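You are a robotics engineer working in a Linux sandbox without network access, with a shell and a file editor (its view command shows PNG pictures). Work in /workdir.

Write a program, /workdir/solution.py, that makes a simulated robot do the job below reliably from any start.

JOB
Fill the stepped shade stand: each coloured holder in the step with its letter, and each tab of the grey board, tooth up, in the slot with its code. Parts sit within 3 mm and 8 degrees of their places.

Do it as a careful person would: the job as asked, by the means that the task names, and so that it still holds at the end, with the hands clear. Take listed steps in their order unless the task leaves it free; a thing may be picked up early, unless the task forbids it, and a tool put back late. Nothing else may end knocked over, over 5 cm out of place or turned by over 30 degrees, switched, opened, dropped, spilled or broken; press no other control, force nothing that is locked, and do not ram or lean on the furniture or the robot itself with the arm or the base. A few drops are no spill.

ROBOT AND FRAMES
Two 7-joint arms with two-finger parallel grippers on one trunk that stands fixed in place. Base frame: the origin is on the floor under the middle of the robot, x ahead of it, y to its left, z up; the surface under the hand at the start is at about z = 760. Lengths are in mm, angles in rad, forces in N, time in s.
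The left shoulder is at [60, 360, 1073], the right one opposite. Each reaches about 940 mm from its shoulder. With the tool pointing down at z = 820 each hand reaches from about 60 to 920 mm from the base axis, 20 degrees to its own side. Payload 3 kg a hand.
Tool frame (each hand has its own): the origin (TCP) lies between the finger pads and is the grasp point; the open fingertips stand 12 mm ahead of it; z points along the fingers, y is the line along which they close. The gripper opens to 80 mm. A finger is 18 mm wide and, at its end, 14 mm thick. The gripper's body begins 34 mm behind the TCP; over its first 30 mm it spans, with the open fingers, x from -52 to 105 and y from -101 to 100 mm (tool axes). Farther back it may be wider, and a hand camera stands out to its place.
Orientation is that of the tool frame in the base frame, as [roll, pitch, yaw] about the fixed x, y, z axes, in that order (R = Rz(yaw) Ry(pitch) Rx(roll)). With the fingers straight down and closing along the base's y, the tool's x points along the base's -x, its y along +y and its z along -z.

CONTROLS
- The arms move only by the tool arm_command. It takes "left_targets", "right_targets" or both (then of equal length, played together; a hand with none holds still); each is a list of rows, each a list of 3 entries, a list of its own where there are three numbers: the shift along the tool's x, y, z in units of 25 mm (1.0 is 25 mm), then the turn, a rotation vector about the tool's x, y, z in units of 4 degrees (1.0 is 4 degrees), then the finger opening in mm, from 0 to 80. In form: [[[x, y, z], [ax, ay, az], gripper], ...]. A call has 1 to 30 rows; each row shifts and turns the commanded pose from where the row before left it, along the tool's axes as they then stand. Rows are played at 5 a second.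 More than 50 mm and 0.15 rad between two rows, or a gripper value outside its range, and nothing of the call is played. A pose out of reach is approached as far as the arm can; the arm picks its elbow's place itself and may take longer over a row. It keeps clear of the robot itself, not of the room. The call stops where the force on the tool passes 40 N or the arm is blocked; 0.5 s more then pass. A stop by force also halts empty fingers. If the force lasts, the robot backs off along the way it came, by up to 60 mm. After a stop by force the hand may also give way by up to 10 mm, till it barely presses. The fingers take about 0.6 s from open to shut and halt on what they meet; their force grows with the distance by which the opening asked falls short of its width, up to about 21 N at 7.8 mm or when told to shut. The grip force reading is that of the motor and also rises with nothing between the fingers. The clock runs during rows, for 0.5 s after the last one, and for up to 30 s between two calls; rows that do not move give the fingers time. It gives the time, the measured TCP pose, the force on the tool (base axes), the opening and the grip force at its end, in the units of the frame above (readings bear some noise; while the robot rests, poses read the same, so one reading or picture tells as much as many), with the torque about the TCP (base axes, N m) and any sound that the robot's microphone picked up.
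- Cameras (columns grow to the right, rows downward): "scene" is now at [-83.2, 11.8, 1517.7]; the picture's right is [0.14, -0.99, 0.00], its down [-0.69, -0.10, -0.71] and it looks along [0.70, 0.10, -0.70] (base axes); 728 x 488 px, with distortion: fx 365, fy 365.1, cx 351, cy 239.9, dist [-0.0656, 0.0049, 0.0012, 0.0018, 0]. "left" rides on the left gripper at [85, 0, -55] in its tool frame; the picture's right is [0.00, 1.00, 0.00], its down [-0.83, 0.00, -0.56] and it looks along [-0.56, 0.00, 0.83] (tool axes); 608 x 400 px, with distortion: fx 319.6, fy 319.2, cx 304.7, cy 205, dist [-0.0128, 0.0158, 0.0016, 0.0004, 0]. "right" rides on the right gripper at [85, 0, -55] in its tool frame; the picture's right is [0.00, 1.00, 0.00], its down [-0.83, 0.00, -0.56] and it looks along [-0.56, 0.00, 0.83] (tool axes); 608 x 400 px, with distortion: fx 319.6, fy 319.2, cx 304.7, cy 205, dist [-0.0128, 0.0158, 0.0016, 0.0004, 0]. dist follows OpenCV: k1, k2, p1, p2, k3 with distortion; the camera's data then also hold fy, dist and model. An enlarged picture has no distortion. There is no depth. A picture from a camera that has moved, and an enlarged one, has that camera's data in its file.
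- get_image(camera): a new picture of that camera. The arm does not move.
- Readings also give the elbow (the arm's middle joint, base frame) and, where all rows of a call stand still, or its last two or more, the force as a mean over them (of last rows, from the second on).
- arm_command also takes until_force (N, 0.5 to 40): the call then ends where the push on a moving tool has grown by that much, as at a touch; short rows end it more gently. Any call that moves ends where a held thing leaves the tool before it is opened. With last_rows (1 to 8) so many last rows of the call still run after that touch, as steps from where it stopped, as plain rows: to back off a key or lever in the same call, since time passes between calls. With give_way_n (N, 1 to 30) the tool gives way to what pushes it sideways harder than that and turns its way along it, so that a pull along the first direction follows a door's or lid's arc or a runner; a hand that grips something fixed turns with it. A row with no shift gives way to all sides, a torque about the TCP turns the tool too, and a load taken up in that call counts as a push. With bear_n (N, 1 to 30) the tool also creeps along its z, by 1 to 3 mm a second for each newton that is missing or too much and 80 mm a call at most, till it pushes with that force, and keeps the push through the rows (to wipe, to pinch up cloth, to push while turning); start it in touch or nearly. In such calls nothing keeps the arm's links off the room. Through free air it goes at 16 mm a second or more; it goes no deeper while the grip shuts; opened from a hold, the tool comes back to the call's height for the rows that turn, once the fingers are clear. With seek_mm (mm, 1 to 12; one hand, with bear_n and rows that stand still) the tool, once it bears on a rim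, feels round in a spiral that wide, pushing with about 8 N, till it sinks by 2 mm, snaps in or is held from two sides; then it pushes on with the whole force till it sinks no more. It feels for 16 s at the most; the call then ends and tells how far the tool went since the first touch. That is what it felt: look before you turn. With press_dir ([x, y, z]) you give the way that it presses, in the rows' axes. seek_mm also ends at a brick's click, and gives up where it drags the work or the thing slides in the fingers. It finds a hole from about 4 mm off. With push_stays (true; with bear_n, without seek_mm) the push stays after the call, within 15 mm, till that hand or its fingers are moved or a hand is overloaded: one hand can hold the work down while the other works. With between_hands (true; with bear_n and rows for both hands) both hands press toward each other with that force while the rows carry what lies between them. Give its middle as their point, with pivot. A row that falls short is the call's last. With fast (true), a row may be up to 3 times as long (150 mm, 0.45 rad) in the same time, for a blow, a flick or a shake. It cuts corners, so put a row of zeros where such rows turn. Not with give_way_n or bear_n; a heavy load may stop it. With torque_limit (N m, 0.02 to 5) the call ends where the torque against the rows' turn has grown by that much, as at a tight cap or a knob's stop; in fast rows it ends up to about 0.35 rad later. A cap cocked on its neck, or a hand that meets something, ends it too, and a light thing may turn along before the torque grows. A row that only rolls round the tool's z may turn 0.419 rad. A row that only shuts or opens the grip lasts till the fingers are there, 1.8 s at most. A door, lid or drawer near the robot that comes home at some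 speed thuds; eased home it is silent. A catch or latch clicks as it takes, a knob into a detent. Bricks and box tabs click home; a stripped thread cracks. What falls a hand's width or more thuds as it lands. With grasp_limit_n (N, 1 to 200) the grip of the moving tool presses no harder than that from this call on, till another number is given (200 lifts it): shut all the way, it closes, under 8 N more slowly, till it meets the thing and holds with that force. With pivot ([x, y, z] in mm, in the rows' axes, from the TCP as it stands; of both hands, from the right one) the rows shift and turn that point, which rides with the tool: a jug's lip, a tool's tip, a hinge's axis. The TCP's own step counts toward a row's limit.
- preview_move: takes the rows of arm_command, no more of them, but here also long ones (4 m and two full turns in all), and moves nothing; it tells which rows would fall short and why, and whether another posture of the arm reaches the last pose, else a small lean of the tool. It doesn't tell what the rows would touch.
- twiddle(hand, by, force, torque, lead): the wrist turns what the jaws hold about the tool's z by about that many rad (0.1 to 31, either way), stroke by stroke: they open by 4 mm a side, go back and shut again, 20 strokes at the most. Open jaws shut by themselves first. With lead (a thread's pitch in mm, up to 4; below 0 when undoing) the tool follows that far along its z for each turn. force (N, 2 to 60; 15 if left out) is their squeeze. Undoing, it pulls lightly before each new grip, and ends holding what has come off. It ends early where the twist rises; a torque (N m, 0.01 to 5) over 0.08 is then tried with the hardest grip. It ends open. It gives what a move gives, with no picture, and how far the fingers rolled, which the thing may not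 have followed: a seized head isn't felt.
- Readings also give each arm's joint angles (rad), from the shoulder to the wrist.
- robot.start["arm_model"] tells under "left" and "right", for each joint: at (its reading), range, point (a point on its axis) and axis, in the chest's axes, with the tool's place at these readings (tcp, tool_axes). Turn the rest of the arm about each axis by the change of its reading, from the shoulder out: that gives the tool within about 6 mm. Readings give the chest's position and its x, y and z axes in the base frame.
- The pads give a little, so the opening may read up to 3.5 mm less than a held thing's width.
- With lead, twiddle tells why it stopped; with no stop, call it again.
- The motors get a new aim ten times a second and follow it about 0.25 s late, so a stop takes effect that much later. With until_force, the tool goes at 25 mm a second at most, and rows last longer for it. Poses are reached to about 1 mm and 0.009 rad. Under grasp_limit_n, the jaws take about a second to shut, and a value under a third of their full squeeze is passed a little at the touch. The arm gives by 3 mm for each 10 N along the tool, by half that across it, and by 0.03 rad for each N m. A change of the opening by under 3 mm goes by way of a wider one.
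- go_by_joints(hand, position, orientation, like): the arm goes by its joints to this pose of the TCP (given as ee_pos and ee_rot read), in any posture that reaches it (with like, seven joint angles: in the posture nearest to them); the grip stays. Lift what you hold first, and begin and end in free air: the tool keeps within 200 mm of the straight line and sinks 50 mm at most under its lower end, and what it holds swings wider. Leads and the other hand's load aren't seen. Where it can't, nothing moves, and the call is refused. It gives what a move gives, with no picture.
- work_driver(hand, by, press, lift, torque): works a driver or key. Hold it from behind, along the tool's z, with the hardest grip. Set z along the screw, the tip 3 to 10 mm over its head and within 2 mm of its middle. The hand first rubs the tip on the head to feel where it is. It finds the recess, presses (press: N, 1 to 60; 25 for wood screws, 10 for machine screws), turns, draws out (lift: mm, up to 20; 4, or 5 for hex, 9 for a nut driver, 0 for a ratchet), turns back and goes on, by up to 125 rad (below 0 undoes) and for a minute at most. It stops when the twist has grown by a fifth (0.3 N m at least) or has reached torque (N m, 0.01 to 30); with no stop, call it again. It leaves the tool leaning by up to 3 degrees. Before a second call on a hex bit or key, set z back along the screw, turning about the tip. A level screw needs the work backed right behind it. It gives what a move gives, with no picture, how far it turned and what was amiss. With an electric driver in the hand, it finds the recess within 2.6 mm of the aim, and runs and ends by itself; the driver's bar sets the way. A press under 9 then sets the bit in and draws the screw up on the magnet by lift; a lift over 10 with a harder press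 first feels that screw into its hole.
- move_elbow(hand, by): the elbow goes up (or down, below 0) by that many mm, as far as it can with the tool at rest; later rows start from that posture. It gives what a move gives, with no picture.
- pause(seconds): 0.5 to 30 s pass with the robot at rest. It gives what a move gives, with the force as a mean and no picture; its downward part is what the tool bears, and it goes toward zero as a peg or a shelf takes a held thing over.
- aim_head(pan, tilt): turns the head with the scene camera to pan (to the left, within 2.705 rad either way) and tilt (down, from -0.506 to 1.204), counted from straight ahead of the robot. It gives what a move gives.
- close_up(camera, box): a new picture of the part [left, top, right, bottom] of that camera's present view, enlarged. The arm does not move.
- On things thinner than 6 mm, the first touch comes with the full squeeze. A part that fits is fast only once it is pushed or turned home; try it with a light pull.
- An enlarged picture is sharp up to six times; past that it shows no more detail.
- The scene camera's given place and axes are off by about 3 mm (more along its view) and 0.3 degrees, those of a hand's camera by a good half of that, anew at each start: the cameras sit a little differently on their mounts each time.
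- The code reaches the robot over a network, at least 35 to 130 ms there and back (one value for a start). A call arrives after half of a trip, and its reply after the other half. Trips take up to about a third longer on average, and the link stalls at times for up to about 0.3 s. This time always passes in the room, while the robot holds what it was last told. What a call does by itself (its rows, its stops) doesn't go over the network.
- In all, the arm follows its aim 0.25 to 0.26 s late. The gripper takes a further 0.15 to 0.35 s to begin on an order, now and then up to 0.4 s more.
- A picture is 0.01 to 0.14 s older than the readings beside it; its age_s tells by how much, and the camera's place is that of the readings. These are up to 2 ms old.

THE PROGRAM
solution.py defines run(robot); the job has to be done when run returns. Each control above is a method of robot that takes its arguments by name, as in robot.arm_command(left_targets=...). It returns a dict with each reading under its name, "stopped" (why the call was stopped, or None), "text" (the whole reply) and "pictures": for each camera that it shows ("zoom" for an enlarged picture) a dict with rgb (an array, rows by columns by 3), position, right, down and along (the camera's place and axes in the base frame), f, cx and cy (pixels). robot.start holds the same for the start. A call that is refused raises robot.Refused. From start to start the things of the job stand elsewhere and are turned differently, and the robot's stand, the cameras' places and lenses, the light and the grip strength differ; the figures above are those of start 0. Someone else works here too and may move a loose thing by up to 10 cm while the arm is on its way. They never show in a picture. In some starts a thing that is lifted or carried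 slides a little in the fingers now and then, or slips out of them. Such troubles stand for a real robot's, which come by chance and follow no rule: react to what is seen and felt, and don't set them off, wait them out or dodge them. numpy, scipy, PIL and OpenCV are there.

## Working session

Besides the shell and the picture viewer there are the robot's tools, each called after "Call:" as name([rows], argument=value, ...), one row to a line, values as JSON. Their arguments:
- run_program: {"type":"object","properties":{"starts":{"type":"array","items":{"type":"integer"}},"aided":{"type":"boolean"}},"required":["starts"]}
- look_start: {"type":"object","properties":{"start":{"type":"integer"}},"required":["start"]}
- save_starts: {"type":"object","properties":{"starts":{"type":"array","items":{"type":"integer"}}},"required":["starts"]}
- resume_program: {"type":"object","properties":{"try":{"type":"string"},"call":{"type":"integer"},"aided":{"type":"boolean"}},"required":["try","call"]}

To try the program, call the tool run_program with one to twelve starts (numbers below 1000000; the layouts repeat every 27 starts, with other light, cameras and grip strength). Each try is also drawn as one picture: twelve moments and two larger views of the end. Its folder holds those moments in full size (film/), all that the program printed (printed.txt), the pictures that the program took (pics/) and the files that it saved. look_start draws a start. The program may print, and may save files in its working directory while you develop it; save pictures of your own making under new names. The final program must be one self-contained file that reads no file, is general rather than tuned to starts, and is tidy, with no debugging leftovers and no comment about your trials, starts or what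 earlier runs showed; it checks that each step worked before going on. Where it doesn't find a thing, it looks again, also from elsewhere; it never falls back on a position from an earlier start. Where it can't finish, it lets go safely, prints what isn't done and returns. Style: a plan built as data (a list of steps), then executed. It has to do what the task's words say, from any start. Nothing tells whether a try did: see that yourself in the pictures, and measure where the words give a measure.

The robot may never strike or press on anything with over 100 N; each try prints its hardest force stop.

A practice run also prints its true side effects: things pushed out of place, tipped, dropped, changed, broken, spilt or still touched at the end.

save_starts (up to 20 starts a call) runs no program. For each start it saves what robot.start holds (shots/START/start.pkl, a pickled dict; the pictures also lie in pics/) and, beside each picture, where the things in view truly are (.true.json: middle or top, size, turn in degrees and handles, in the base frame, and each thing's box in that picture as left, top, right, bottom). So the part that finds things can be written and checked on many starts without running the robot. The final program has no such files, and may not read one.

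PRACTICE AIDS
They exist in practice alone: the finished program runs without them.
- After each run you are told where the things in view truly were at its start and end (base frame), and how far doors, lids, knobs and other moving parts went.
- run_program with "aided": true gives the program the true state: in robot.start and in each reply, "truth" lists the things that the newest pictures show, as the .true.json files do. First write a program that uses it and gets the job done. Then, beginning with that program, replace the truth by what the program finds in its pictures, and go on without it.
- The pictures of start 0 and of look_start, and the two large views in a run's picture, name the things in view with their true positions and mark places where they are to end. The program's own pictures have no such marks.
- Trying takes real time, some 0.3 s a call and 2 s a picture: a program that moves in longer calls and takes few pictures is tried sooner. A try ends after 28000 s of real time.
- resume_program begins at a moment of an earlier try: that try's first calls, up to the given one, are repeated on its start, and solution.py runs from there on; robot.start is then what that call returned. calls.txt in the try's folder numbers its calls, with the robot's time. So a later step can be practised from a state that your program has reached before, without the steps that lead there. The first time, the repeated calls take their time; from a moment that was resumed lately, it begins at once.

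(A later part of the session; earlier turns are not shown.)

View /workdir/v/a.png

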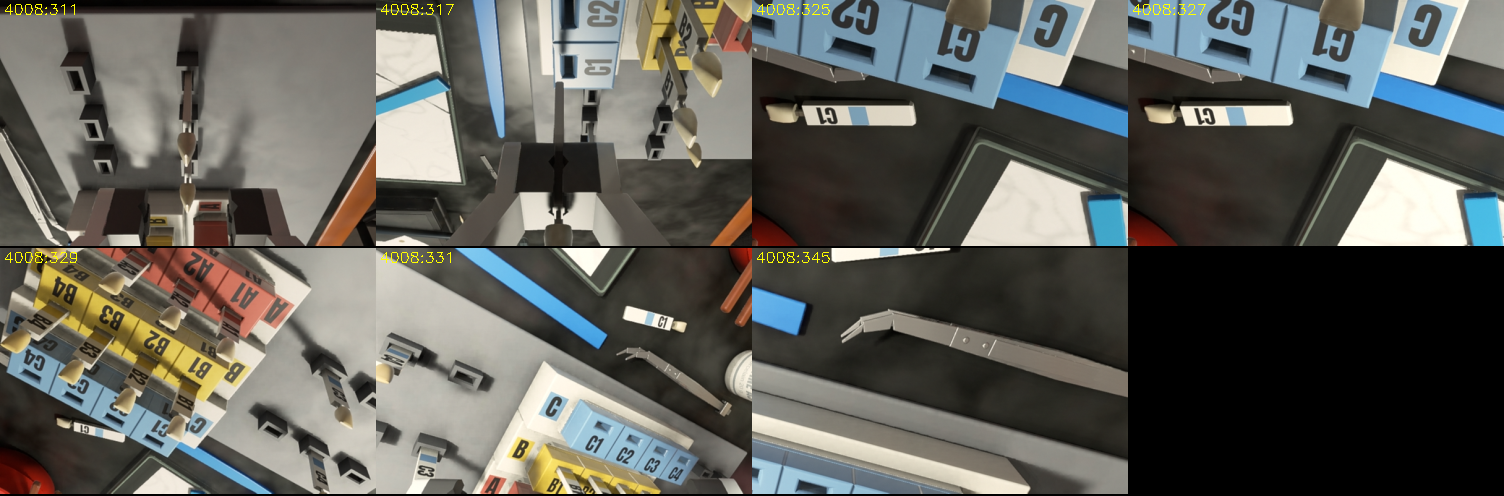

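```bash
cd /workdir && ls && wc -l src/* && cat src/6_job.py
```

```text
ba.py
build.py
cam005.npy
cam007.npy
dev.py
e1.py
e2.py
e3.py
e4.py
e5.py
e6.py
ed.py
exp
f1.txt
f2.txt
fake.py
g1.py
g2.py
g3.py
g4.py
geo.py
heights.npy
hm.py
hull.py
lg.py
lib0.py
mg.py
mk.py
mont.py
off.py
p.py
pics
pv.py
replay.py
runs
shots
slid.py
snap.py
snap2.py
solution.py
src
src_013b
src_016
src_018
src_020
src_021
src_023
src_026
st.py
start0
stops.py
t1.py
t10.py
t11.py
t12.py
t13.py
t14.py
t15.py
t16.py
t17.py
t18.py
t19.py
t2.py
t20.py
t21.py
t22.py
t23.py
t24.py
t25.py
t26.py
t27.py
t28.py
t29.py
t3.py
t30.py
t31.py
t32.py
t33.py
t34.py
t35.py
t36.py
t37.py
t38.py
t39.py
t4.py
t40.py
t41.py
t42.py
t43.py
t44.py
t45.py
t46.py
t47.py
t48.py
t49.py
t5.py
t50.py
t51.py
t52.py
t53.py
t54.py
t55.py
t56.py
t57.py
t58.py
t59.py
t6.py
t60.py
t61.py
t62.py
t63.py
t64.py
t65.py
t66.py
t67.py
t68.py
t69.py
t7.py
t70.py
t71.py
t72.py
t73.py
t74.py
t75.py
t76.py
t77.py
t8.py
t9.py
tab.py
tabfind.py
tr.py
v
   315 src/1_parts.py
   655 src/2_vision.py
   179 src/3_arms.py
   150 src/4_planning.py
   187 src/5_parts_handling.py
   828 src/6_job.py
  2314 total
# ---------------------------------------------------------------------------- what is where

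OPEN_SPOTS = [(-70, 0), (-52, -135), (-52, 135)]


class Desk:
    """What is known of the desk and the things on it."""

    def __init__(self):
        self.board, self.stand = Thing("the board", BOARD), Thing("the stand", STAND)
        self.holders = {letter: Holder(letter) for letter in LETTERS}
        self.tabs = {code: Tab(code) for code in CODES}
        self.parts = [*self.holders.values(), *self.tabs.values()]
        self.sockets = [Berth(self.board, shift(x, y), SOCKET_DEPTH) for x, y in SOCKETS]
        self.homes = {}
        for (letter, digit), tab in self.tabs.items():
            floor = shift(SLOT_X, SLOT_Y[digit], HOLDER_HEIGHT - SLOT_DEPTH)
            self.homes[tab] = Berth(self.holders[letter], floor, SLOT_DEPTH)
        self.chart = self.grounds = None
        self.scans = []

    def on_board(self, points):
        return place(self.board.frame, points)

    def place_of(self, frame):
        """The berth for a part that just lies at a frame."""
        return Berth(self.board, inv(self.board.frame) @ frame, 0.0)

    def solids(self, *without):
        return [(thing.frame, thing.shape.boxes) for thing in [self.board, self.stand, *self.parts]
                if thing.frame is not None and thing not in without]

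    def terrain(self, without=None, lean=False):
        return Terrain(self.chart, self.grounds[lean], self.board.frame, self.solids(without))

    def draw_map(self):
        """Works out from the scans how high the clutter beside and behind the board stands."""
        points = np.vstack([place(view.frame, cloud) for view, cloud in self.scans])
        ranges = np.concatenate([norm(cloud, axis=1) for _, cloud in self.scans])
        x, y, _ = place(inv(self.board.frame), points).T
        around = (x > -BOARD_HALF[0]) & ((x > BOARD_HALF[0]) | (abs(y) > BOARD_HALF[1]))
        around &= points[:, 2] > DESK_Z + LOWEST
        chart = Chart(self.chart.xy.mean((0, 1)), 399, 621, 3.0)
        maps = clutter_heights(clutter_edges(chart, points[around], ranges[around]))
        self.grounds = [np.float32(DESK_Z + chart.value(heights, self.chart.xy, 0)) for heights in maps]
        note("map", np.save("heights.npy", maps))

    def at_home(self, part):
        return part.berth is not None and part.berth is self.homes[part]

    def waiting_tabs(self, letters=LETTERS):
        return [tab for code, tab in self.tabs.items() if code[0] in letters and not self.at_home(tab)]

    def free_sockets(self):
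        return [socket for socket in self.sockets if all(tab.berth is not socket for tab in self.parts)]

    def note_place(self, part, frame):
        """Notes where a part has been seen, and what it sits in there."""
        part.frame, part.berth = frame, None
        for berth in [self.homes[part]] + (self.free_sockets() if isinstance(part, Tab) else []):
            if berth.carrier.frame is not None and np.less(part.offset_from(berth.frame), part.tolerance).all():
                part.frame, part.berth = berth.frame, berth
        if isinstance(part, Tab) and part.berth:
            part.sighting = None

    def relocate(self, thing, motion):
        """Notes that a thing has moved; the parts that sit in it have gone along."""
        thing.frame = motion @ thing.frame
        for part in self.parts:
            if part.berth and part.berth.carrier is thing:
                self.relocate(part, motion)

    @contextlib.contextmanager
    def supposing(self, berths):
        """Within the block, the given parts sit in the given berths."""
        truth = {part: (part.frame, part.berth) for part in berths}
        try:
            for part, berth in berths.items():
                part.frame, part.berth = berth.frame, berth
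            yield
        finally:
            for part in berths:
                part.frame, part.berth = truth[part]

    def open_spots(self, part, rests):
        """Free places on the front of the board, for the part turned in each of the given ways."""
        terrain, spots = self.terrain(part), []
        for (x, y), yaw, rest in itertools.product(OPEN_SPOTS, range(0, 360, 45), rests):
            turned = turn("z", yaw) @ rest @ shift(*-part.shape.centre)
            frame = shift(x, y, -place(turned, part.shape.corners)[:, 2].min()) @ turned
            points = place(frame, part.shape.skin)
            if terrain.room(self.on_board(points), 6) > -1 and points[:, 0].min() > -BOARD_HALF[0] - 4:
                spots.append(Berth(self.board, frame, 0.0))
        return spots

    def stops_for(self, part):
        """Free places where the part can be put down, to be taken up again in another way."""
        if isinstance(part, Tab):
            return self.free_sockets()
        return self.open_spots(part, [turn("x", pitch) for pitch in (0, 90, -90)])


# ---------------------------------------------------------------------------- moving and looking

SEARCH_OFFSETS = [(-50, 0, 185), (30, 95, 165), (30, -95, 165), (-115, 0, 155), (105, 0, 160)]
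SEARCH_SPOTS = [(x, y, 14) for x in (-95, 10, 115) for y in spread(270, 108)]


class Lookout(Desk):
    """The robot at the desk: it moves one arm at a time through free air, and looks at things."""

    def __init__(self, robot):
        super().__init__()
        self.robot = robot
        self.arms = [Arm(robot, side) for side in SIDES]
        self.scene_lens = Lens(robot.start["pictures"]["scene"])
        self.scene_camera = camera_frame(robot.start["pictures"]["scene"])
        self.busy_arm = self.held = self.grip = None

    @staticmethod
    def parking_place(arm):
        side = SIDES[arm.side]
        return shift(385, 450 * side, 940) @ turn("z", -45 * side) @ DOWN

    def travel(self, arm, goal, opening=None):
        """Takes an arm through free air to the goal; the other arm makes way first."""
        if self.busy_arm not in (None, arm):
            self.park()
        self.busy_arm = arm
        arm.raise_elbow()
        opening = arm.width if opening is None else opening
        carried = np.vstack([both_fingers(FINGER_SKIN, width) for width in (arm.width, opening)])
        if self.held:
            carried = np.vstack([carried, place(inv(self.grip.frame), self.held.shape.skin)])
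        terrain = self.terrain(self.held)
        routes = [terrain.route(arm.model, [arm.aim, goal], carried)]
        for x, y in [(-60, 60)] if self.held else [(-190, 140), (-60, 60)]:
            if min(cost for _, cost in routes) > 90:
                hub = self.on_board((x, y * SIDES[arm.side], 0))
                hub[2] = max(DESK_Z + 130, min(arm.aim[2, 3], goal[2, 3]))
                turning = [shift(*hub - frame[:3, 3]) @ frame for frame in (arm.aim, goal)]
                routes.append(terrain.route(arm.model, [arm.aim, *turning, goal], carried))
                note("detour", np.array([cost for _, cost in routes]))
        if not self.held:
            arm.opening = opening
        arm.move(min(routes, key=lambda route: route[1] + 2 * len(route[0]))[0], wait=1)
        if self.held:
            self.held.frame = arm.pose @ inv(self.grip.frame)

    def park(self):
        if self.busy_arm:
            self.travel(self.busy_arm, self.parking_place(self.busy_arm))
            self.busy_arm = None

    def overview(self, points=None):
        """A picture from the head, enlarged around the points if any are given."""
        self.park()
        box = self.scene_lens.box_around(self.scene_camera, points)
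        picture = ask(self.robot, "close_up", camera="scene", box=box)["pictures"]["zoom"]
        return View(picture, self.scene_lens, camera_frame(picture))

    def desk_overview(self):
        return self.overview(self.on_board(corners_of(block(200, 400, 0, 200, 50))))

    def watch(self, target, offsets, points=None, arms=None, yaw=-45, subject=None):
        """A picture of the target from a hand's camera, taken from about one of the offsets."""
        terrain = self.terrain(subject)
        choices = []
        for arm, offset in itertools.product([self.busy_arm] if self.held else arms or self.arms, offsets):
            offset = self.board.frame[:3, :3] @ offset
            cost, tool = terrain.viewpoint(arm.model, target, offset, yaw * SIDES[arm.side])
            choices.append((cost + 3 * (arm is not self.busy_arm), arm, tool))
        cost, arm, tool = min(choices, key=lambda choice: choice[0])
        if tool is None:
            raise Trouble("no hand can get to look there")
        note("watch", arm.side, target, cost, tool[:3, 3], heading(tool[:, 1]) - 90, np.degrees(np.arccos(-tool[2, 2])))
        self.travel(arm, tool, opening=80.0)
        return arm.look(points)

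    def watch_from(self, arm, look, points=None):
        target, eye = np.multiply(look[:2], (1, SIDES[arm.side], 1))
        return self.watch(self.on_board(target), [eye - target], points, [arm], look[2])

    def side_views(self, view, step, points=None):
        """Two more pictures like the one just taken, each from a step aside; fewer if there is no room."""
        arm, terrain, views = self.busy_arm, self.terrain(), []
        middle = arm.aim
        for axis in view.frame[:3, :2].T:
            tools = np.array([shift(*way * step * axis) @ middle for way in (1, -1)])
            costs = terrain.strain(arm.model, tools, (80, 80), spare=4) - tools[:, 2, 3] / step
            if np.isfinite(costs).any():
                arm.move([tools[costs.argmin()]], wait=1)
                views.append(arm.look(points))
        return views

    def for_seeing(self, thing, view):
        """The view, told which other things may hide the thing."""
        view = copy.copy(view)
        view.solids = view.solids + self.solids(thing)
        return view

    def check_carrier(self, thing, view, far=False):
        """Brings the board, or the stand with its holders, up to date; tells if the view shows it."""
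        shape, view = thing.shape, copy.copy(view)
        seated = [holder for holder in self.holders.values() if thing is self.stand and self.at_home(holder)]
        for holder in seated:
            shape = shape.joined(HOLDER, holder.berth.local[:3, 3])
        view.solids = view.solids + self.solids(thing, *seated)
        fit = find_level(shape, thing.frame, view) if far else refit_level(shape, thing.frame, view, 4.5)
        note("carrier", thing, fit.support, thing.middle(fit.frame) - thing.middle(), heading((inv(thing.frame) @ fit.frame)[:, 0]))
        if fit.support > 0.55:
            self.relocate(thing if thing is self.board else self.stand, fit.frame @ inv(thing.frame))
        return fit.support > 0.55 or (fit.support > 0.42 and thing.offset_from(fit.frame)[0] < 1)

    def search_carriers(self):
        """Finds the board and the stand anew; each look goes a little past them, for a held part."""
        missing = [self.stand, self.board]
        for past in ((0, 110, 0), (0, -110, 0), (-100, 0, 0), (100, 0, 0)):
            view = self.watch(self.stand.middle() + past, [(-90, 0, 260)], yaw=0)
            missing = [thing for thing in missing if not self.check_carrier(thing, view, far=True)]
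            if not missing:
                return
        raise Trouble(f"{missing[0]} is nowhere to be seen")

    def sight(self, part, frame, offsets):
        """The part's fit near a frame, from a close look there."""
        view = self.watch(part.middle(frame), offsets, part.surroundings(frame), subject=part)
        if isinstance(part, Holder) and self.at_home(part):
            self.check_carrier(self.stand, view)
            frame = part.frame
        part.sighting = self.for_seeing(part, view)
        fit = part.refit(frame, part.sighting)
        note("inspect", part, fit.support, part.middle(fit.frame) - part.middle(frame), np.degrees(rotation_of(inv(frame) @ fit.frame)))
        return fit

    def inspect(self, part):
        """Has a close look at a part where it is thought to be, and finds it anew if it is not there."""
        if part.frame is not None:
            fit = self.sight(part, part.frame, part.viewing_offsets())
            if fit.support > part.least_support:
                return self.note_place(part, fit.frame)
        part.berth = None
        frame = self.search_holder(part) if isinstance(part, Holder) else self.search_tab(part)
        if frame is None:
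            part.frame = None
            part.mishaps += VAIN_SEARCH
            raise Trouble(f"{part} is nowhere to be seen")
        self.note_place(part, frame)

    def search_views(self):
        """Ever new sets of pictures of the desk, first from the head and then from the hands."""
        if all(self.holders[letter].berth is None for letter in LETTERS):
            yield [view for view, _ in self.scans]
        yield [self.desk_overview()]
        for arm in self.arms:
            yield [self.watch_from(arm, look) for look in SURVEY[1:]]

    def resting_guesses(self, view, x, y, yaw):
        """Where a holder may rest that a view shows at (x, y), taken to lie on the desk."""
        guesses = [(x, y, DESK_Z + 3, yaw)]
        for _, z in STEPS:
            ground = self.stand.frame[2, 3] + z + 3
            spot = view.eye + ((x, y, DESK_Z + 18) - view.eye) * (1 - (ground - DESK_Z) / (view.eye[2] - DESK_Z - 18))
            if norm((spot - self.stand.middle())[:2]) < 85:
                guesses.append((*spot[:2], ground, yaw))
        return guesses

    def glances(self, looks, reach):
        """For each of the (spot, offset) looks that a hand can take, the spot and a picture of it."""
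        for spot, offset in looks:
            try:
                view = self.watch(spot, [offset], spot + corners_of(block(reach, reach, 0, 0)))
            except Trouble:
                continue
            yield spot, view

    def search_holder(self, holder):
        """The holder's frame, or None. It is looked for where it was, then wherever its colour shows."""
< truncated lines 419-663 >
...r, within=2.5)
        if not self.confirm(part, arm.look(part.surroundings(margin=15))):
            return False
        tool = part.levelled() @ grip.frame @ grip.slack
        self.reach_down(arm, tool, to_ground=isinstance(part, Tab) and part.lies())
        arm.set_fingers(0.0)
        x, _, z = place(inv(tool), arm.pose[:3, 3])
        self.held, self.grip, part.berth = part, grip._replace(frame=grip.frame @ shift(x, 0, z)), None
        note("gripped", part, arm.width, x, z, arm.force)
        self.check_hold(arm)
        arm.move(self.way_up(arm))
        self.check_hold(arm)
        return True

    def line_up(self, arm, berth):
        """Goes over the berth and sees how the part sits in the fingers; tells if the berth is there."""
        part = self.held
        self.travel(arm, raised(berth.frame @ self.grip.frame, berth.depth + 12 if berth.depth else 22))
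        self.check_hold(arm)
        view = arm.look(np.vstack([part.surroundings(), part.surroundings(raised(part.frame, -30))]))
        fit = part.refit_held(self.grip, self.for_seeing(part, view))
        note("held", part, arm.width, fit.support, part.middle(fit.frame) - part.middle(), np.degrees(rotation_of(inv(part.frame) @ fit.frame)))
        if fit.support > 0.5:
            part.frame = fit.frame
            self.grip = self.grip._replace(frame=inv(fit.frame) @ arm.pose)
        return not berth.depth or self.check_carrier(berth.carrier, view)

    def enter(self, arm, berth, nudge):
        """Lowers the part into the berth; tells if it went in, and lifts it off the rim if not.

        A tab that meets the rim feels round for the hole first.
        """
        part = self.held
        goal = berth.frame @ shift(*nudge) @ self.grip.frame
        fingers = place(goal, both_fingers(FINGER_SKIN, self.grip.leaving))
        drop = max(part.drop if berth.depth else 1.0, 2.0 - self.terrain(part).room(fingers, 1))
        above = max(berth.depth, drop) + (4.5 if berth.depth else 16)
        arm.settle(raised(goal, above), inv(self.grip.frame)[:3, 3])
        note("settled", drop, (arm.pose @ inv(self.grip.frame) - raised(berth.frame, above))[:3, 3])
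        stopped = arm.play([raised(arm.aim, drop - (arm.pose - goal)[2, 3])], pace=2.5, until_force=4)
        note("entered", bool(stopped), (arm.pose @ inv(self.grip.frame) - berth.frame)[:3, 3], arm.force, arm.width)
        self.check_hold(arm)
        if not (stopped and berth.depth):
            return True
        deep_enough = goal[2, 3] + max(drop + 1, berth.depth - part.safe_entry)
        if arm.pose[2, 3] > deep_enough and isinstance(part, Tab):
            arm.bear_down([arm.aim] * 2, 6, seek_mm=4)
            note("sought", (arm.pose @ inv(self.grip.frame) - berth.frame)[:3, 3], arm.force, arm.width)
            self.check_hold(arm)
        if arm.pose[2, 3] > deep_enough:
            arm.move([raised(arm.aim, 8)])
            return False
        return True

    def put(self, arm, berth):
        part, as_taken = self.held, self.grip
        for nudge in NUDGES:
            self.grip = as_taken
            if nudge is None or not self.line_up(arm, berth):
                self.search_carriers()
            elif self.enter(arm, berth, nudge):
                self.let_go(arm)
                part.frame, part.berth = berth.frame, berth
                return
        raise Trouble(f"{part} does not go in")

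    def let_go(self, arm):
        part, self.held = self.held, None
        part.frame = arm.pose @ inv(self.grip.frame)
        arm.set_fingers(max(self.grip.leaving, arm.width + 5))
        arm.move([raised(arm.aim, height) for height in (5, 12, 25, HOVER)])

    def carry(self, part, leg):
        """Takes the part along one leg; if that fails, it is put back where it came from."""
        origin = part.berth or self.place_of(part.frame)
        note("leg", part, leg.arm.side, leg.grip.frame[:3, 3], leg.grip.frame[:3, 2], leg.grip.width, leg.berth.local[:3, 3])
        try:
            if self.pick(leg.arm, part, leg.grip):
                self.put(leg.arm, leg.berth)
        except Trouble as trouble:
            print(f"{part}: {trouble}")
            note("TROUBLE", part, trouble)
            part.mishaps += 1
            self.back_out(leg.arm, origin)
        self.inspect(part)

    def back_out(self, arm, origin):
        """Frees the hand after something went wrong."""
        if self.held and self.holds(arm):
            with contextlib.suppress(Trouble):
                return self.put(arm, origin)
        if self.held:
            if arm.width > 1.5:
                arm.play([raised(arm.aim, DESK_Z + FINGER_TIP - arm.pose[2, 3])], pace=5, until_force=3)
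            self.let_go(arm)
        else:
            arm.move([raised(arm.aim, HOVER)])

    def bring(self, part, berth):
        """Takes a part to a berth, in as many legs as that needs, and sees that it is there."""
        if part.frame is None:
            self.inspect(part)
        for _ in range(10):
            if part.berth is berth:
                return
            loose = part.berth is None and part.lies()
            legs = self.legs_to(part, berth) or loose and self.makeshift_legs(part, berth)
            if legs:
                self.carry(part, legs[0])
            elif not (loose and (self.drag_out(part, berth) or self.make_room(part))):
                part.mishaps += 1
                raise Trouble(f"no hand has room to take {part} to its place")
        if part.berth is not berth:
            raise Trouble(f"{part} does not stay in its place")


# ---------------------------------------------------------------------------- the job

UNMAPPED_HEIGHT = 240.0
HEAD_PANS, HEAD_TILT = (-0.25, 0.25), 0.8

# Looks in the board's frame, for the left arm and mirrored for the right: (target, eye, tool yaw).
SURVEY = [((0, 380, 60), (-230, 520, 330), -30), ((50, 250, 70), (-230, 250, 330), 0),
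          ((80, 270, 80), (-40, 110, 340), 40), ((120, 270, 60), (120, 110, 340), 60),
          ((160, 90, 40), (130, 270, 340), -80)]
CALIBRATION = [((32, 0, 22), (150, 30, 230), -165), ((32, 0, 22), (32, 10, 260), -100),
               ((32, 0, 22), (10, 120, 230), -80), ((32, 0, 22), (-90, 0, 230), 0)]


class Job(Handler):
    """The steps that get the job done."""

    def clear_view(self):
        """Takes both arms to the side, keeping their height until they are off the desk."""
        for arm in self.arms:
            goal = self.parking_place(arm)
            arm.move([raised(goal, max(0.0, arm.pose[2, 3] - goal[2, 3])), goal])

    def board_sightings(self):
        """Fits of the board with their views; the head turns to look again as long as more are wanted."""
        for pan in (None, *HEAD_PANS):
            if pan is not None:
                ask(self.robot, "aim_head", pan=pan, tilt=HEAD_TILT)
                self.scene_camera = camera_frame(ask(self.robot, "get_image", camera="scene")["pictures"]["scene"])
            for guess in guess_board(self.overview()):
                view = self.overview(place(guess, 1.3 * BOARD_WITH_STAND.corners))
                yield fit_board(guess, view), view

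    def find_board(self):
        best = Fit(None, 0.5)
        for count, (fit, view) in enumerate(self.board_sightings(), 1):
            note("board seen", fit.support, fit.frame[:3, 3])
            if fit.support > best.support:
                best, self.scene_lens.white = fit, board_white([view], fit.frame)
            if best.support > 0.68 or (best.frame is not None and count % BOARD_GUESSES == 0):
                break
        else:
            raise Trouble("the stand is not in view")
        self.board.frame = self.stand.frame = best.frame
        self.chart = Chart(self.on_board((60, 0, 0)), 400, 620, 1.0)
        over_desk = place(inv(best.frame), self.chart.at(DESK_Z))[..., 0] > -BOARD_HALF[0] - 30
        self.grounds = [np.float32(DESK_Z + over_desk * UNMAPPED_HEIGHT)]

    def map_desk(self):
        for arm, look in itertools.product(self.arms, SURVEY):
            view = self.watch_from(arm, look)
            others = self.side_views(view, BASELINE)
            if len(others) == 2:
                self.scans.append((view, surface_points(view, others)))
        if len(self.scans) < 2 * len(SURVEY) - 1:
            raise Trouble("the desk has not been seen well enough")
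        from_afar = self.board.frame
        fit = max((refit_board(from_afar, view) for view, _ in self.scans[2::5]), key=lambda fit: fit.support)
        note("near", fit.support, (fit.frame - from_afar)[:3, 3])
        if fit.support > 0.5:
            self.board.frame = self.stand.frame = fit.frame
            self.scene_lens.seat = inv(self.scene_camera) @ fit.frame @ inv(from_afar) @ self.scene_camera
        self.draw_map()

    def calibrate_cameras(self):
        stand = self.on_board(corners_of(block(62, 120, 20, 20, 32)))
        views = [self.watch_from(arm, look, stand) for arm in self.arms[::-1] for look in CALIBRATION]
        board = self.board.frame = self.stand.frame = calibrate(self.board.frame, views)
        for arm in self.arms:
            arm.lens.white = board_white([view for view in views if view.lens is arm.lens], board)
        letters = step_letters(views, board)
        for letter, (x, z) in zip(letters, STEPS):
            self.homes[self.holders[letter]] = Berth(self.stand, shift(x, 0, z), POCKET_DEPTH)
        note("board", board[:3, 3], heading(board[:, 0]), letters)
        self.draw_map()

    def read_tabs(self):
        frames, matches = np.array([socket.frame for socket in self.sockets]), []
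        for group in np.split(frames, 2):
            points = place_all(group, corners_of(block(8, 10, 0, TAB_LENGTH))).reshape(-1, 3)
            view = self.watch(points.mean(0), [(-150, 0, 160), (150, 0, 160)], points)
            matches += [code_matches(frame, view) for frame in group]
        matches = np.array(matches)
        sockets, codes = linear_sum_assignment(-matches)
        note("codes", [CODES[k] for k in codes], matches[sockets, codes], (matches.argmax(1) == codes).all())
        if matches[sockets, codes].min() < 0.4:
            raise Trouble("the codes of the tabs are not clear")
        for socket, code in zip(self.sockets, codes):
            self.note_place(self.tabs[CODES[code]], socket.frame)

    def find_holder(self, letter):
        self.inspect(self.holders[letter])

    def seat_holder(self, letter):
        holder = self.holders[letter]
        if not holder.given_up():
            self.bring(holder, self.homes[holder])

    def urgency(self, tab):
        """Tabs that are held by their edges go first, while there is room beside them."""
        legs = [] if tab.frame is None else self.legs_to(tab, self.homes[tab])
        if not legs:
            return (-tab.mishaps - 1,)
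        first, last = legs[0], legs[-1]
        return -tab.mishaps, last.grip.width, first.grip.width, -len(legs), first.arm is self.busy_arm

    def insert_tab(self, letter):
        """Puts one more tab into the holder."""
        tabs = [tab for tab in self.waiting_tabs(letter) if not tab.given_up()]
        if tabs and self.at_home(self.holders[letter]):
            tab = max(tabs, key=self.urgency)
            self.bring(tab, self.homes[tab])

    def has_way_home(self, tab, socket):
        """Whether the tab can be fetched from the socket once the rows before its own are full."""
        earlier = {other: self.homes[other] for other in self.waiting_tabs(LETTERS[:LETTERS.index(tab.code[0])])
                   if self.at_home(self.holders[other.code[0]])}
        with self.supposing({**earlier, tab: socket}):
            return bool(self.legs_to(tab, self.homes[tab]))

    def free_tabs(self):
        """Moves each tab that full rows would box in to a socket that stays within reach."""
        for tab in self.waiting_tabs():
            if tab.berth and self.at_home(self.holders[tab.code[0]]) and not self.has_way_home(tab, tab.berth):
                for socket in sorted(self.free_sockets(), key=lambda socket: socket.local[0, 3]):
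                    if len(self.legs_to(tab, socket)) == 1 and self.has_way_home(tab, socket):
                        self.bring(tab, socket)
                        break

    def check_work(self):
        """Looks over the filled stand, and more closely at each part that is in doubt."""
        view = self.watch(self.stand.middle() + (0, 0, 40), [(-130, 0, 160)],
                          place(self.stand.frame, corners_of(block(50, 60, 10, 100, 32))))
        if not self.check_carrier(self.stand, view):
            self.search_carriers()
        for tab in filter(self.at_home, self.tabs.values()):
            fit = tab.refit(tab.frame, self.for_seeing(tab, view))
            note("check", tab, fit.support, np.array(tab.offset_from(fit.frame)))
            if fit.support < tab.least_support or np.greater(tab.offset_from(fit.frame), tab.tolerance).any():
                self.inspect(self.holders[tab.code[0]])
                self.inspect(tab)


Step = namedtuple("Step", "title action arguments needed")

SEATING = [Step(f"seat holder {letter}", Job.seat_holder, (letter,), False) for letter in LETTERS]
FILLING = {letter: [Step(f"put a tab into holder {letter}", Job.insert_tab, (letter,), False)] * len(SLOT_Y)
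           for letter in LETTERS}

# The rows are filled from the front, since a full row keeps the hand from the one before it.
# A step that is already done costs nothing, so the repeats only catch up on what is missing.
PLAN = [
    Step("clear the view", Job.clear_view, (), True),
    Step("find the stand", Job.find_board, (), True),
    Step("map the desk", Job.map_desk, (), True),
    Step("calibrate the hand cameras", Job.calibrate_cameras, (), True),
    Step("read the tabs", Job.read_tabs, (), True),
    *[Step(f"find holder {letter}", Job.find_holder, (letter,), False) for letter in LETTERS],
    *SEATING,
    *FILLING["A"],
    *SEATING,
    Step("free the tabs that would be boxed in", Job.free_tabs, (), False),
    *FILLING["B"],
    *FILLING["C"],
    Step("check the work", Job.check_work, (), False),
    *SEATING,
    *FILLING["A"], *FILLING["B"], *FILLING["C"],
    Step("clear the hands", Job.park, (), False),
]
ATTEMPTS = 3


def attempt(job, step):
    for _ in range(ATTEMPTS):
        try:
            step.action(job, *step.arguments)
            return True
        except Trouble as trouble:
            print(f"{step.title}: {trouble}")
            note("TROUBLE", step.title, trouble)
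    return False


def run(robot):
    job = Job(robot)
    for step in PLAN:
        note("STEP", step.title)
        if not attempt(job, step) and step.needed:
            break
    undone = [part.name for part in job.parts if not job.at_home(part)]
    print("Not in place: " + ", ".join(undone) if undone else "All holders and tabs are in their places.")
```

```bash
cd /workdir && sed -n 236,490p src/6_job.py
```

```text
    def inspect(self, part):
        """Has a close look at a part where it is thought to be, and finds it anew if it is not there."""
        if part.frame is not None:
            fit = self.sight(part, part.frame, part.viewing_offsets())
            if fit.support > part.least_support:
                return self.note_place(part, fit.frame)
        part.berth = None
        frame = self.search_holder(part) if isinstance(part, Holder) else self.search_tab(part)
        if frame is None:
            part.frame = None
            part.mishaps += VAIN_SEARCH
            raise Trouble(f"{part} is nowhere to be seen")
        self.note_place(part, frame)

    def search_views(self):
        """Ever new sets of pictures of the desk, first from the head and then from the hands."""
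        if all(self.holders[letter].berth is None for letter in LETTERS):
            yield [view for view, _ in self.scans]
        yield [self.desk_overview()]
        for arm in self.arms:
            yield [self.watch_from(arm, look) for look in SURVEY[1:]]

    def resting_guesses(self, view, x, y, yaw):
        """Where a holder may rest that a view shows at (x, y), taken to lie on the desk."""
        guesses = [(x, y, DESK_Z + 3, yaw)]
        for _, z in STEPS:
            ground = self.stand.frame[2, 3] + z + 3
            spot = view.eye + ((x, y, DESK_Z + 18) - view.eye) * (1 - (ground - DESK_Z) / (view.eye[2] - DESK_Z - 18))
            if norm((spot - self.stand.middle())[:2]) < 85:
                guesses.append((*spot[:2], ground, yaw))
        return guesses

    def glances(self, looks, reach):
        """For each of the (spot, offset) looks that a hand can take, the spot and a picture of it."""
        for spot, offset in looks:
            try:
                view = self.watch(spot, [offset], spot + corners_of(block(reach, reach, 0, 0)))
            except Trouble:
                continue
            yield spot, view

    def search_holder(self, holder):
        """The holder's frame, or None. It is looked for where it was, then wherever its colour shows."""
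        chart = Chart(self.on_board((50, 0, 0)), 220, 460, 3.0)
        hints = [] if holder.frame is None else [(1, *holder.middle()[:2], heading(holder.frame[:, 0]))]
        spotted = (guess for views in self.search_views() for guess in guess_holder(holder.code, views, chart))
        for _, x, y, yaw in itertools.islice(itertools.chain(hints, spotted), 6):
            spot, best = np.array([x, y, DESK_Z + 18]), Fit(None, holder.least_support)
            note("guess", holder, spot)
            for _, view in self.glances(((spot, offset) for offset in SEARCH_OFFSETS[:3]), 80):
                closer = guess_holder(holder.code, [view], Chart(spot, 130, 130, 3.0))
                if not closer:
                    break
                view = self.for_seeing(holder, view)
                guesses = self.resting_guesses(view, *closer[0][1:]) + [(x, y, DESK_Z + 3, yaw)]
                fit = fit_holder(holder.code, guesses, view)
                note("search", holder, fit.support, holder.middle(fit.frame), np.degrees(rotation_of(fit.frame)))
                if fit.support > best.support:
                    best, holder.sighting = fit, view
                if best.support > 0.75:
                    break
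                spot[:2] = closer[0][1:3]
            if best.frame is not None:
                return best.frame
        return None

    def search_tab(self, tab):
        """The tab's frame, or None. It is looked for under where it was lost, then farther and farther off."""
        lost = np.append((self.board.frame if tab.frame is None else tab.frame)[:2, 3], DESK_Z + 20)
        for berth in [self.homes[tab], *self.free_sockets()]:
            if berth.carrier.frame is not None and norm((berth.frame[:3, 3] - lost)[:2]) < 20:
                fit = self.sight(tab, berth.frame, FROM_FRONT_OR_BACK)
                if fit.support > tab.least_support:
                    return fit.frame
        spots = sorted(self.on_board(SEARCH_SPOTS), key=lambda spot: norm(spot - lost))
        looks = [(lost, offset) for offset in SEARCH_OFFSETS]
        for group in batches(spots, 6):
            looks += [(spot, offset) for offset in SEARCH_OFFSETS[1:3] for spot in group]
        for spot, view in self.glances(looks, 65):
            finder = LabelFinder(tab.code, view, spot)
            guess = finder.guess()
            note("label", tab, guess.support, spot)
            if guess.support > 0.72:
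                others = self.side_views(view, 45.0, tab.surroundings(guess.frame, margin=20))
                fit = fit_tab(finder, guess.frame, others)
                note("tab found", len(others), fit.support, tab.middle(fit.frame), fit.frame[2, :3])
                if others and fit.support > tab.least_support:
                    tab.sighting = self.for_seeing(tab, view)
                    return resting_tab(fit.frame, (DESK_Z, self.board.frame[2, 3]))
        return None


# ---------------------------------------------------------------------------- handling

HOVER = 45.0

# Where a part is tried, one after another, relative to where its berth is seen; None is a fresh look.
NUDGES = [(0, 0), (0, 0), None, (0, 0), (2.5, 0), (-2.5, 0), (0, 3), (0, -3)]

Leg = namedtuple("Leg", "arm grip berth")


class Handler(Lookout):
    """Takes parts up and puts them down."""

    def legs_to(self, part, goal):
        """The cheapest series of legs that takes the part to the berth; empty if there is none."""
        terrain = self.terrain(part)
        frames, _, taking, leaving, dislike, _ = map(np.array, zip(*part.grips))
        dislike = dislike + np.random.default_rng(part.mishaps).random(len(frames)) * min(part.mishaps, 3)
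        dislike = 6 + np.concatenate([dislike + 0.5 * (arm is not self.busy_arm) for arm in self.arms])

        def strains(frame, openings):
            return np.concatenate([terrain.strain(arm.model, frame @ frames, openings) for arm in self.arms])

        berths = [goal]
        departures = [strains(part.levelled(), taking) + dislike]
        arrivals = [strains(raised(goal.frame, part.drop), leaving)]
        if np.isinf(departures[0]).all() or np.isinf(arrivals[0]).all():
            return []
        if np.isinf(departures[0] + arrivals[0]).all():
            berths = self.stops_for(part) + berths
            at_stops = [strains(stop.frame, taking) for stop in berths[:-1]]
            departures, arrivals = departures + [strain + dislike for strain in at_stops], at_stops + arrivals
        costs = np.array(departures)[:, None] + np.array(arrivals)[None]
        chain = cheapest_chain(np.pad(costs.min(2), ((0, 1), (1, 0)), constant_values=np.inf))
        choices = [divmod(costs[a, b - 1].argmin(), len(frames)) for a, b in zip(chain, chain[1:])]
        return [Leg(self.arms[arm], part.grips[grip], berths[b - 1]) for (arm, grip), b in zip(choices, chain[1:])]

    def makeshift_grip(self, part):
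        """The arm and grip that best fit the little room round a lying part, if any does."""
        terrain, spine = self.terrain(part, lean=True), part.spine()
        in_spine, random = inv(spine) @ part.levelled(), np.random.default_rng(part.mishaps)
        straight, skin = np.array([1, 0, 1, 0, 1, 0]), part.shape.skin[::5]

        def cost(choices, arm, flip):
            tools, openings = part.makeshift_tools(choices.T, flip)
            swung = spine @ tools @ inv(part.makeshift_tools(choices.T * straight, flip)[0]) @ in_spine
            return (terrain.crowding(arm.model, spine @ tools, openings) + part.dislikes @ abs(choices)
                    + terrain.bumping(place(part.levelled(), skin), place_all(swung, skin))
                    + TOUCHING * np.maximum(0, np.ceil(openings - 80)))

        def search(arm, end, flip, share_aside=1.0):
            bounds = np.array([sorted((0, end)), np.multiply(part.leeway[1], share_aside), *part.leeway[2:]])
            best = differential_evolution(cost, bounds, (arm, flip), maxiter=24, popsize=16, seed=random,
                                          polish=False, vectorized=True, updating="deferred")
            note("makeshift", part, arm.side, flip, best.fun, best.x)
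            return best.fun, best.x, (arm, end, flip)

        def best_of(results, count):
            return sorted(results, key=lambda result: result[0])[:count]

        found = best_of([search(*way) for way in itertools.product(self.arms, part.leeway[0], (-90, 90))], 3)
        if found[0][0] > 10:
            found += [search(*way, share_aside) for _, _, way in found for share_aside in (0.1, 0.4)]
        (least, choice, (arm, _, flip)), = best_of(found, 1)
        if least >= TOUCHING:
            return None, None
        (tool, held), (taking, _) = part.makeshift_tools(choice * [np.ones(6), straight], flip)
        return arm, Grip(inv(in_spine) @ held, part.breadth(), taking, part.breadth() + 16, least, inv(held) @ tool)

    def makeshift_legs(self, part, goal):
        """Legs that first take a part out of a tight spot and lay it down in the open."""
        arm, grip = self.makeshift_grip(part)
        spots = self.open_spots(part, [inv(part.spine()) @ part.levelled() @ shift(*part.shape.centre)])
        if arm and spots:
            tools = np.array([raised(spot.frame, 3) @ grip.frame for spot in spots])
            strains = self.terrain(part).strain(arm.model, tools, [grip.leaving] * len(spots))
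            for k in strains.argsort()[:np.isfinite(strains).sum()]:
                with self.supposing({part: spots[k]}):
                    onward = self.legs_to(part, goal)
                if onward:
                    return [Leg(arm, grip, spots[k])] + onward
        return []

    def make_room(self, part):
        """Moves the nearest tab that can be moved to a socket farther from the part; tells if one was."""
        def distance(place_or_tab):
            return norm((place_or_tab.frame[:3, 3] - part.middle())[:2])

        for tab in sorted((tab for tab in self.waiting_tabs() if tab.berth), key=distance):
            for socket in sorted(self.free_sockets(), key=distance, reverse=True):
                if distance(tab) < min(130, distance(socket) - 30):
                    legs = self.legs_to(tab, socket)
                    if len(legs) == 1:
                        self.carry(tab, legs[0])
                        return True
        return False

    def slides(self, part, goal):
        """Motions along the desk, long ones first, after which a hand could take the part to the goal."""
        terrain, spine = self.terrain(part, lean=True), part.spine()
        skin = place(part.frame, part.shape.skin)
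        for distance, end in itertools.product((60, 30), (1, -1)):
            tip = skin[end * place(inv(spine), skin)[:, 1] > part.grippable - 4]
            ways = [shift(*turn("z", heading(end * spine[:, 1]) + veer)[:3, 0] * distance) for veer in (0, -9, 9)]
            slide = min(ways, key=lambda way: terrain.bumping(tip, place(way, tip)))
            if terrain.room(place(slide, tip), 1) > -8:
                with self.supposing({part: self.place_of(slide @ part.frame)}):
                    helpful = self.legs_to(part, goal) or self.makeshift_legs(part, goal)
                if helpful:
                    yield slide

    def drag_tools(self, part, slide):
        """Ways (cost, arm, tool frame) to set the closed fingertips on a part for the slide."""
        terrain, spine = self.terrain(part, lean=True), part.spine()
        top = place(part.frame, part.shape.corners)[:, 2].max()
        ahead = shift(*spine[:2, 3], top) @ turn("z", heading(spine[:, 1] * (spine[:3, 1] @ slide[:3, 3])))
        for arm, share in itertools.product(self.arms, (0, 0.4, 0.8)):
            for tools in batches(ahead @ shift(share * part.grippable) @ np.array(list(presses())), 54):
                stages = [raised(blend(np.eye(4), slide, done) @ tools, -4) for done in (0, 0.33, 0.67, 1)]
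                costs = sum(terrain.crowding(arm.model, stage, np.zeros(len(stage))) for stage in stages)
                yield costs.min() + share, arm, tools[costs.argmin()]

    def drag_out(self, part, goal):
        """Draws a part out of a tight spot under the closed fingertips; tells if there was a way to."""
        for slide in self.slides(part, goal):
            cost, arm, tool = min(self.drag_tools(part, slide), key=lambda way: way[0])
            note("drag", part, cost, arm.side, tool[:3, 3], tool[:3, 2], heading(tool[:, 1]), slide[:3, 3])
            if cost < TOUCHING:
                self.travel(arm, raised(tool, HOVER), 0.0)
                if arm.play([raised(tool, -8)], pace=5, until_force=2):
                    arm.bear_down([arm.aim] * 5 + [slide @ arm.aim], 4, pace=4)
                    note("dragged", arm.pose[:3, 3], arm.force)
                    part.frame = slide @ part.frame
                arm.move([raised(arm.aim, HOVER)])
                self.inspect(part)
                return True
        return False

    def holds(self, arm):
        skew = gap(np.eye(4), self.grip.slack)[1]
        return -0.5 - 0.3 * min(self.grip.width, 10) < arm.width - self.grip.width < 1.5 + skew / 3

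    def check_hold(self, arm):
        if not self.holds(arm):
            raise Trouble(f"{self.held} is not properly between the fingers")

    def confirm(self, part, view):
        """Whether the view from over a part shows it where it was; its frame is made more exact."""
        if isinstance(part, Tab) and part.berth:
            in_place = self.check_carrier(part.berth.carrier, view)
            if not in_place:
                self.search_carriers()
            return in_place
        view = self.for_seeing(part, view)
        fit = part.refit(part.frame, view, reach=3)
        note("hover", part, fit.support, part.middle(fit.frame) - part.middle(), np.degrees(rotation_of(inv(part.frame) @ fit.frame)))
        if fit.support < 0.4 or np.greater(part.offset_from(fit.frame), (5, 9)).any():
            return False
        part.frame = fit_shape(part.shape, fit.frame, [view, part.sighting], part.loose_doubt).frame
        note("both", part, part.middle(), np.degrees(rotation_of(part.frame)))
        return True

    @staticmethod
```

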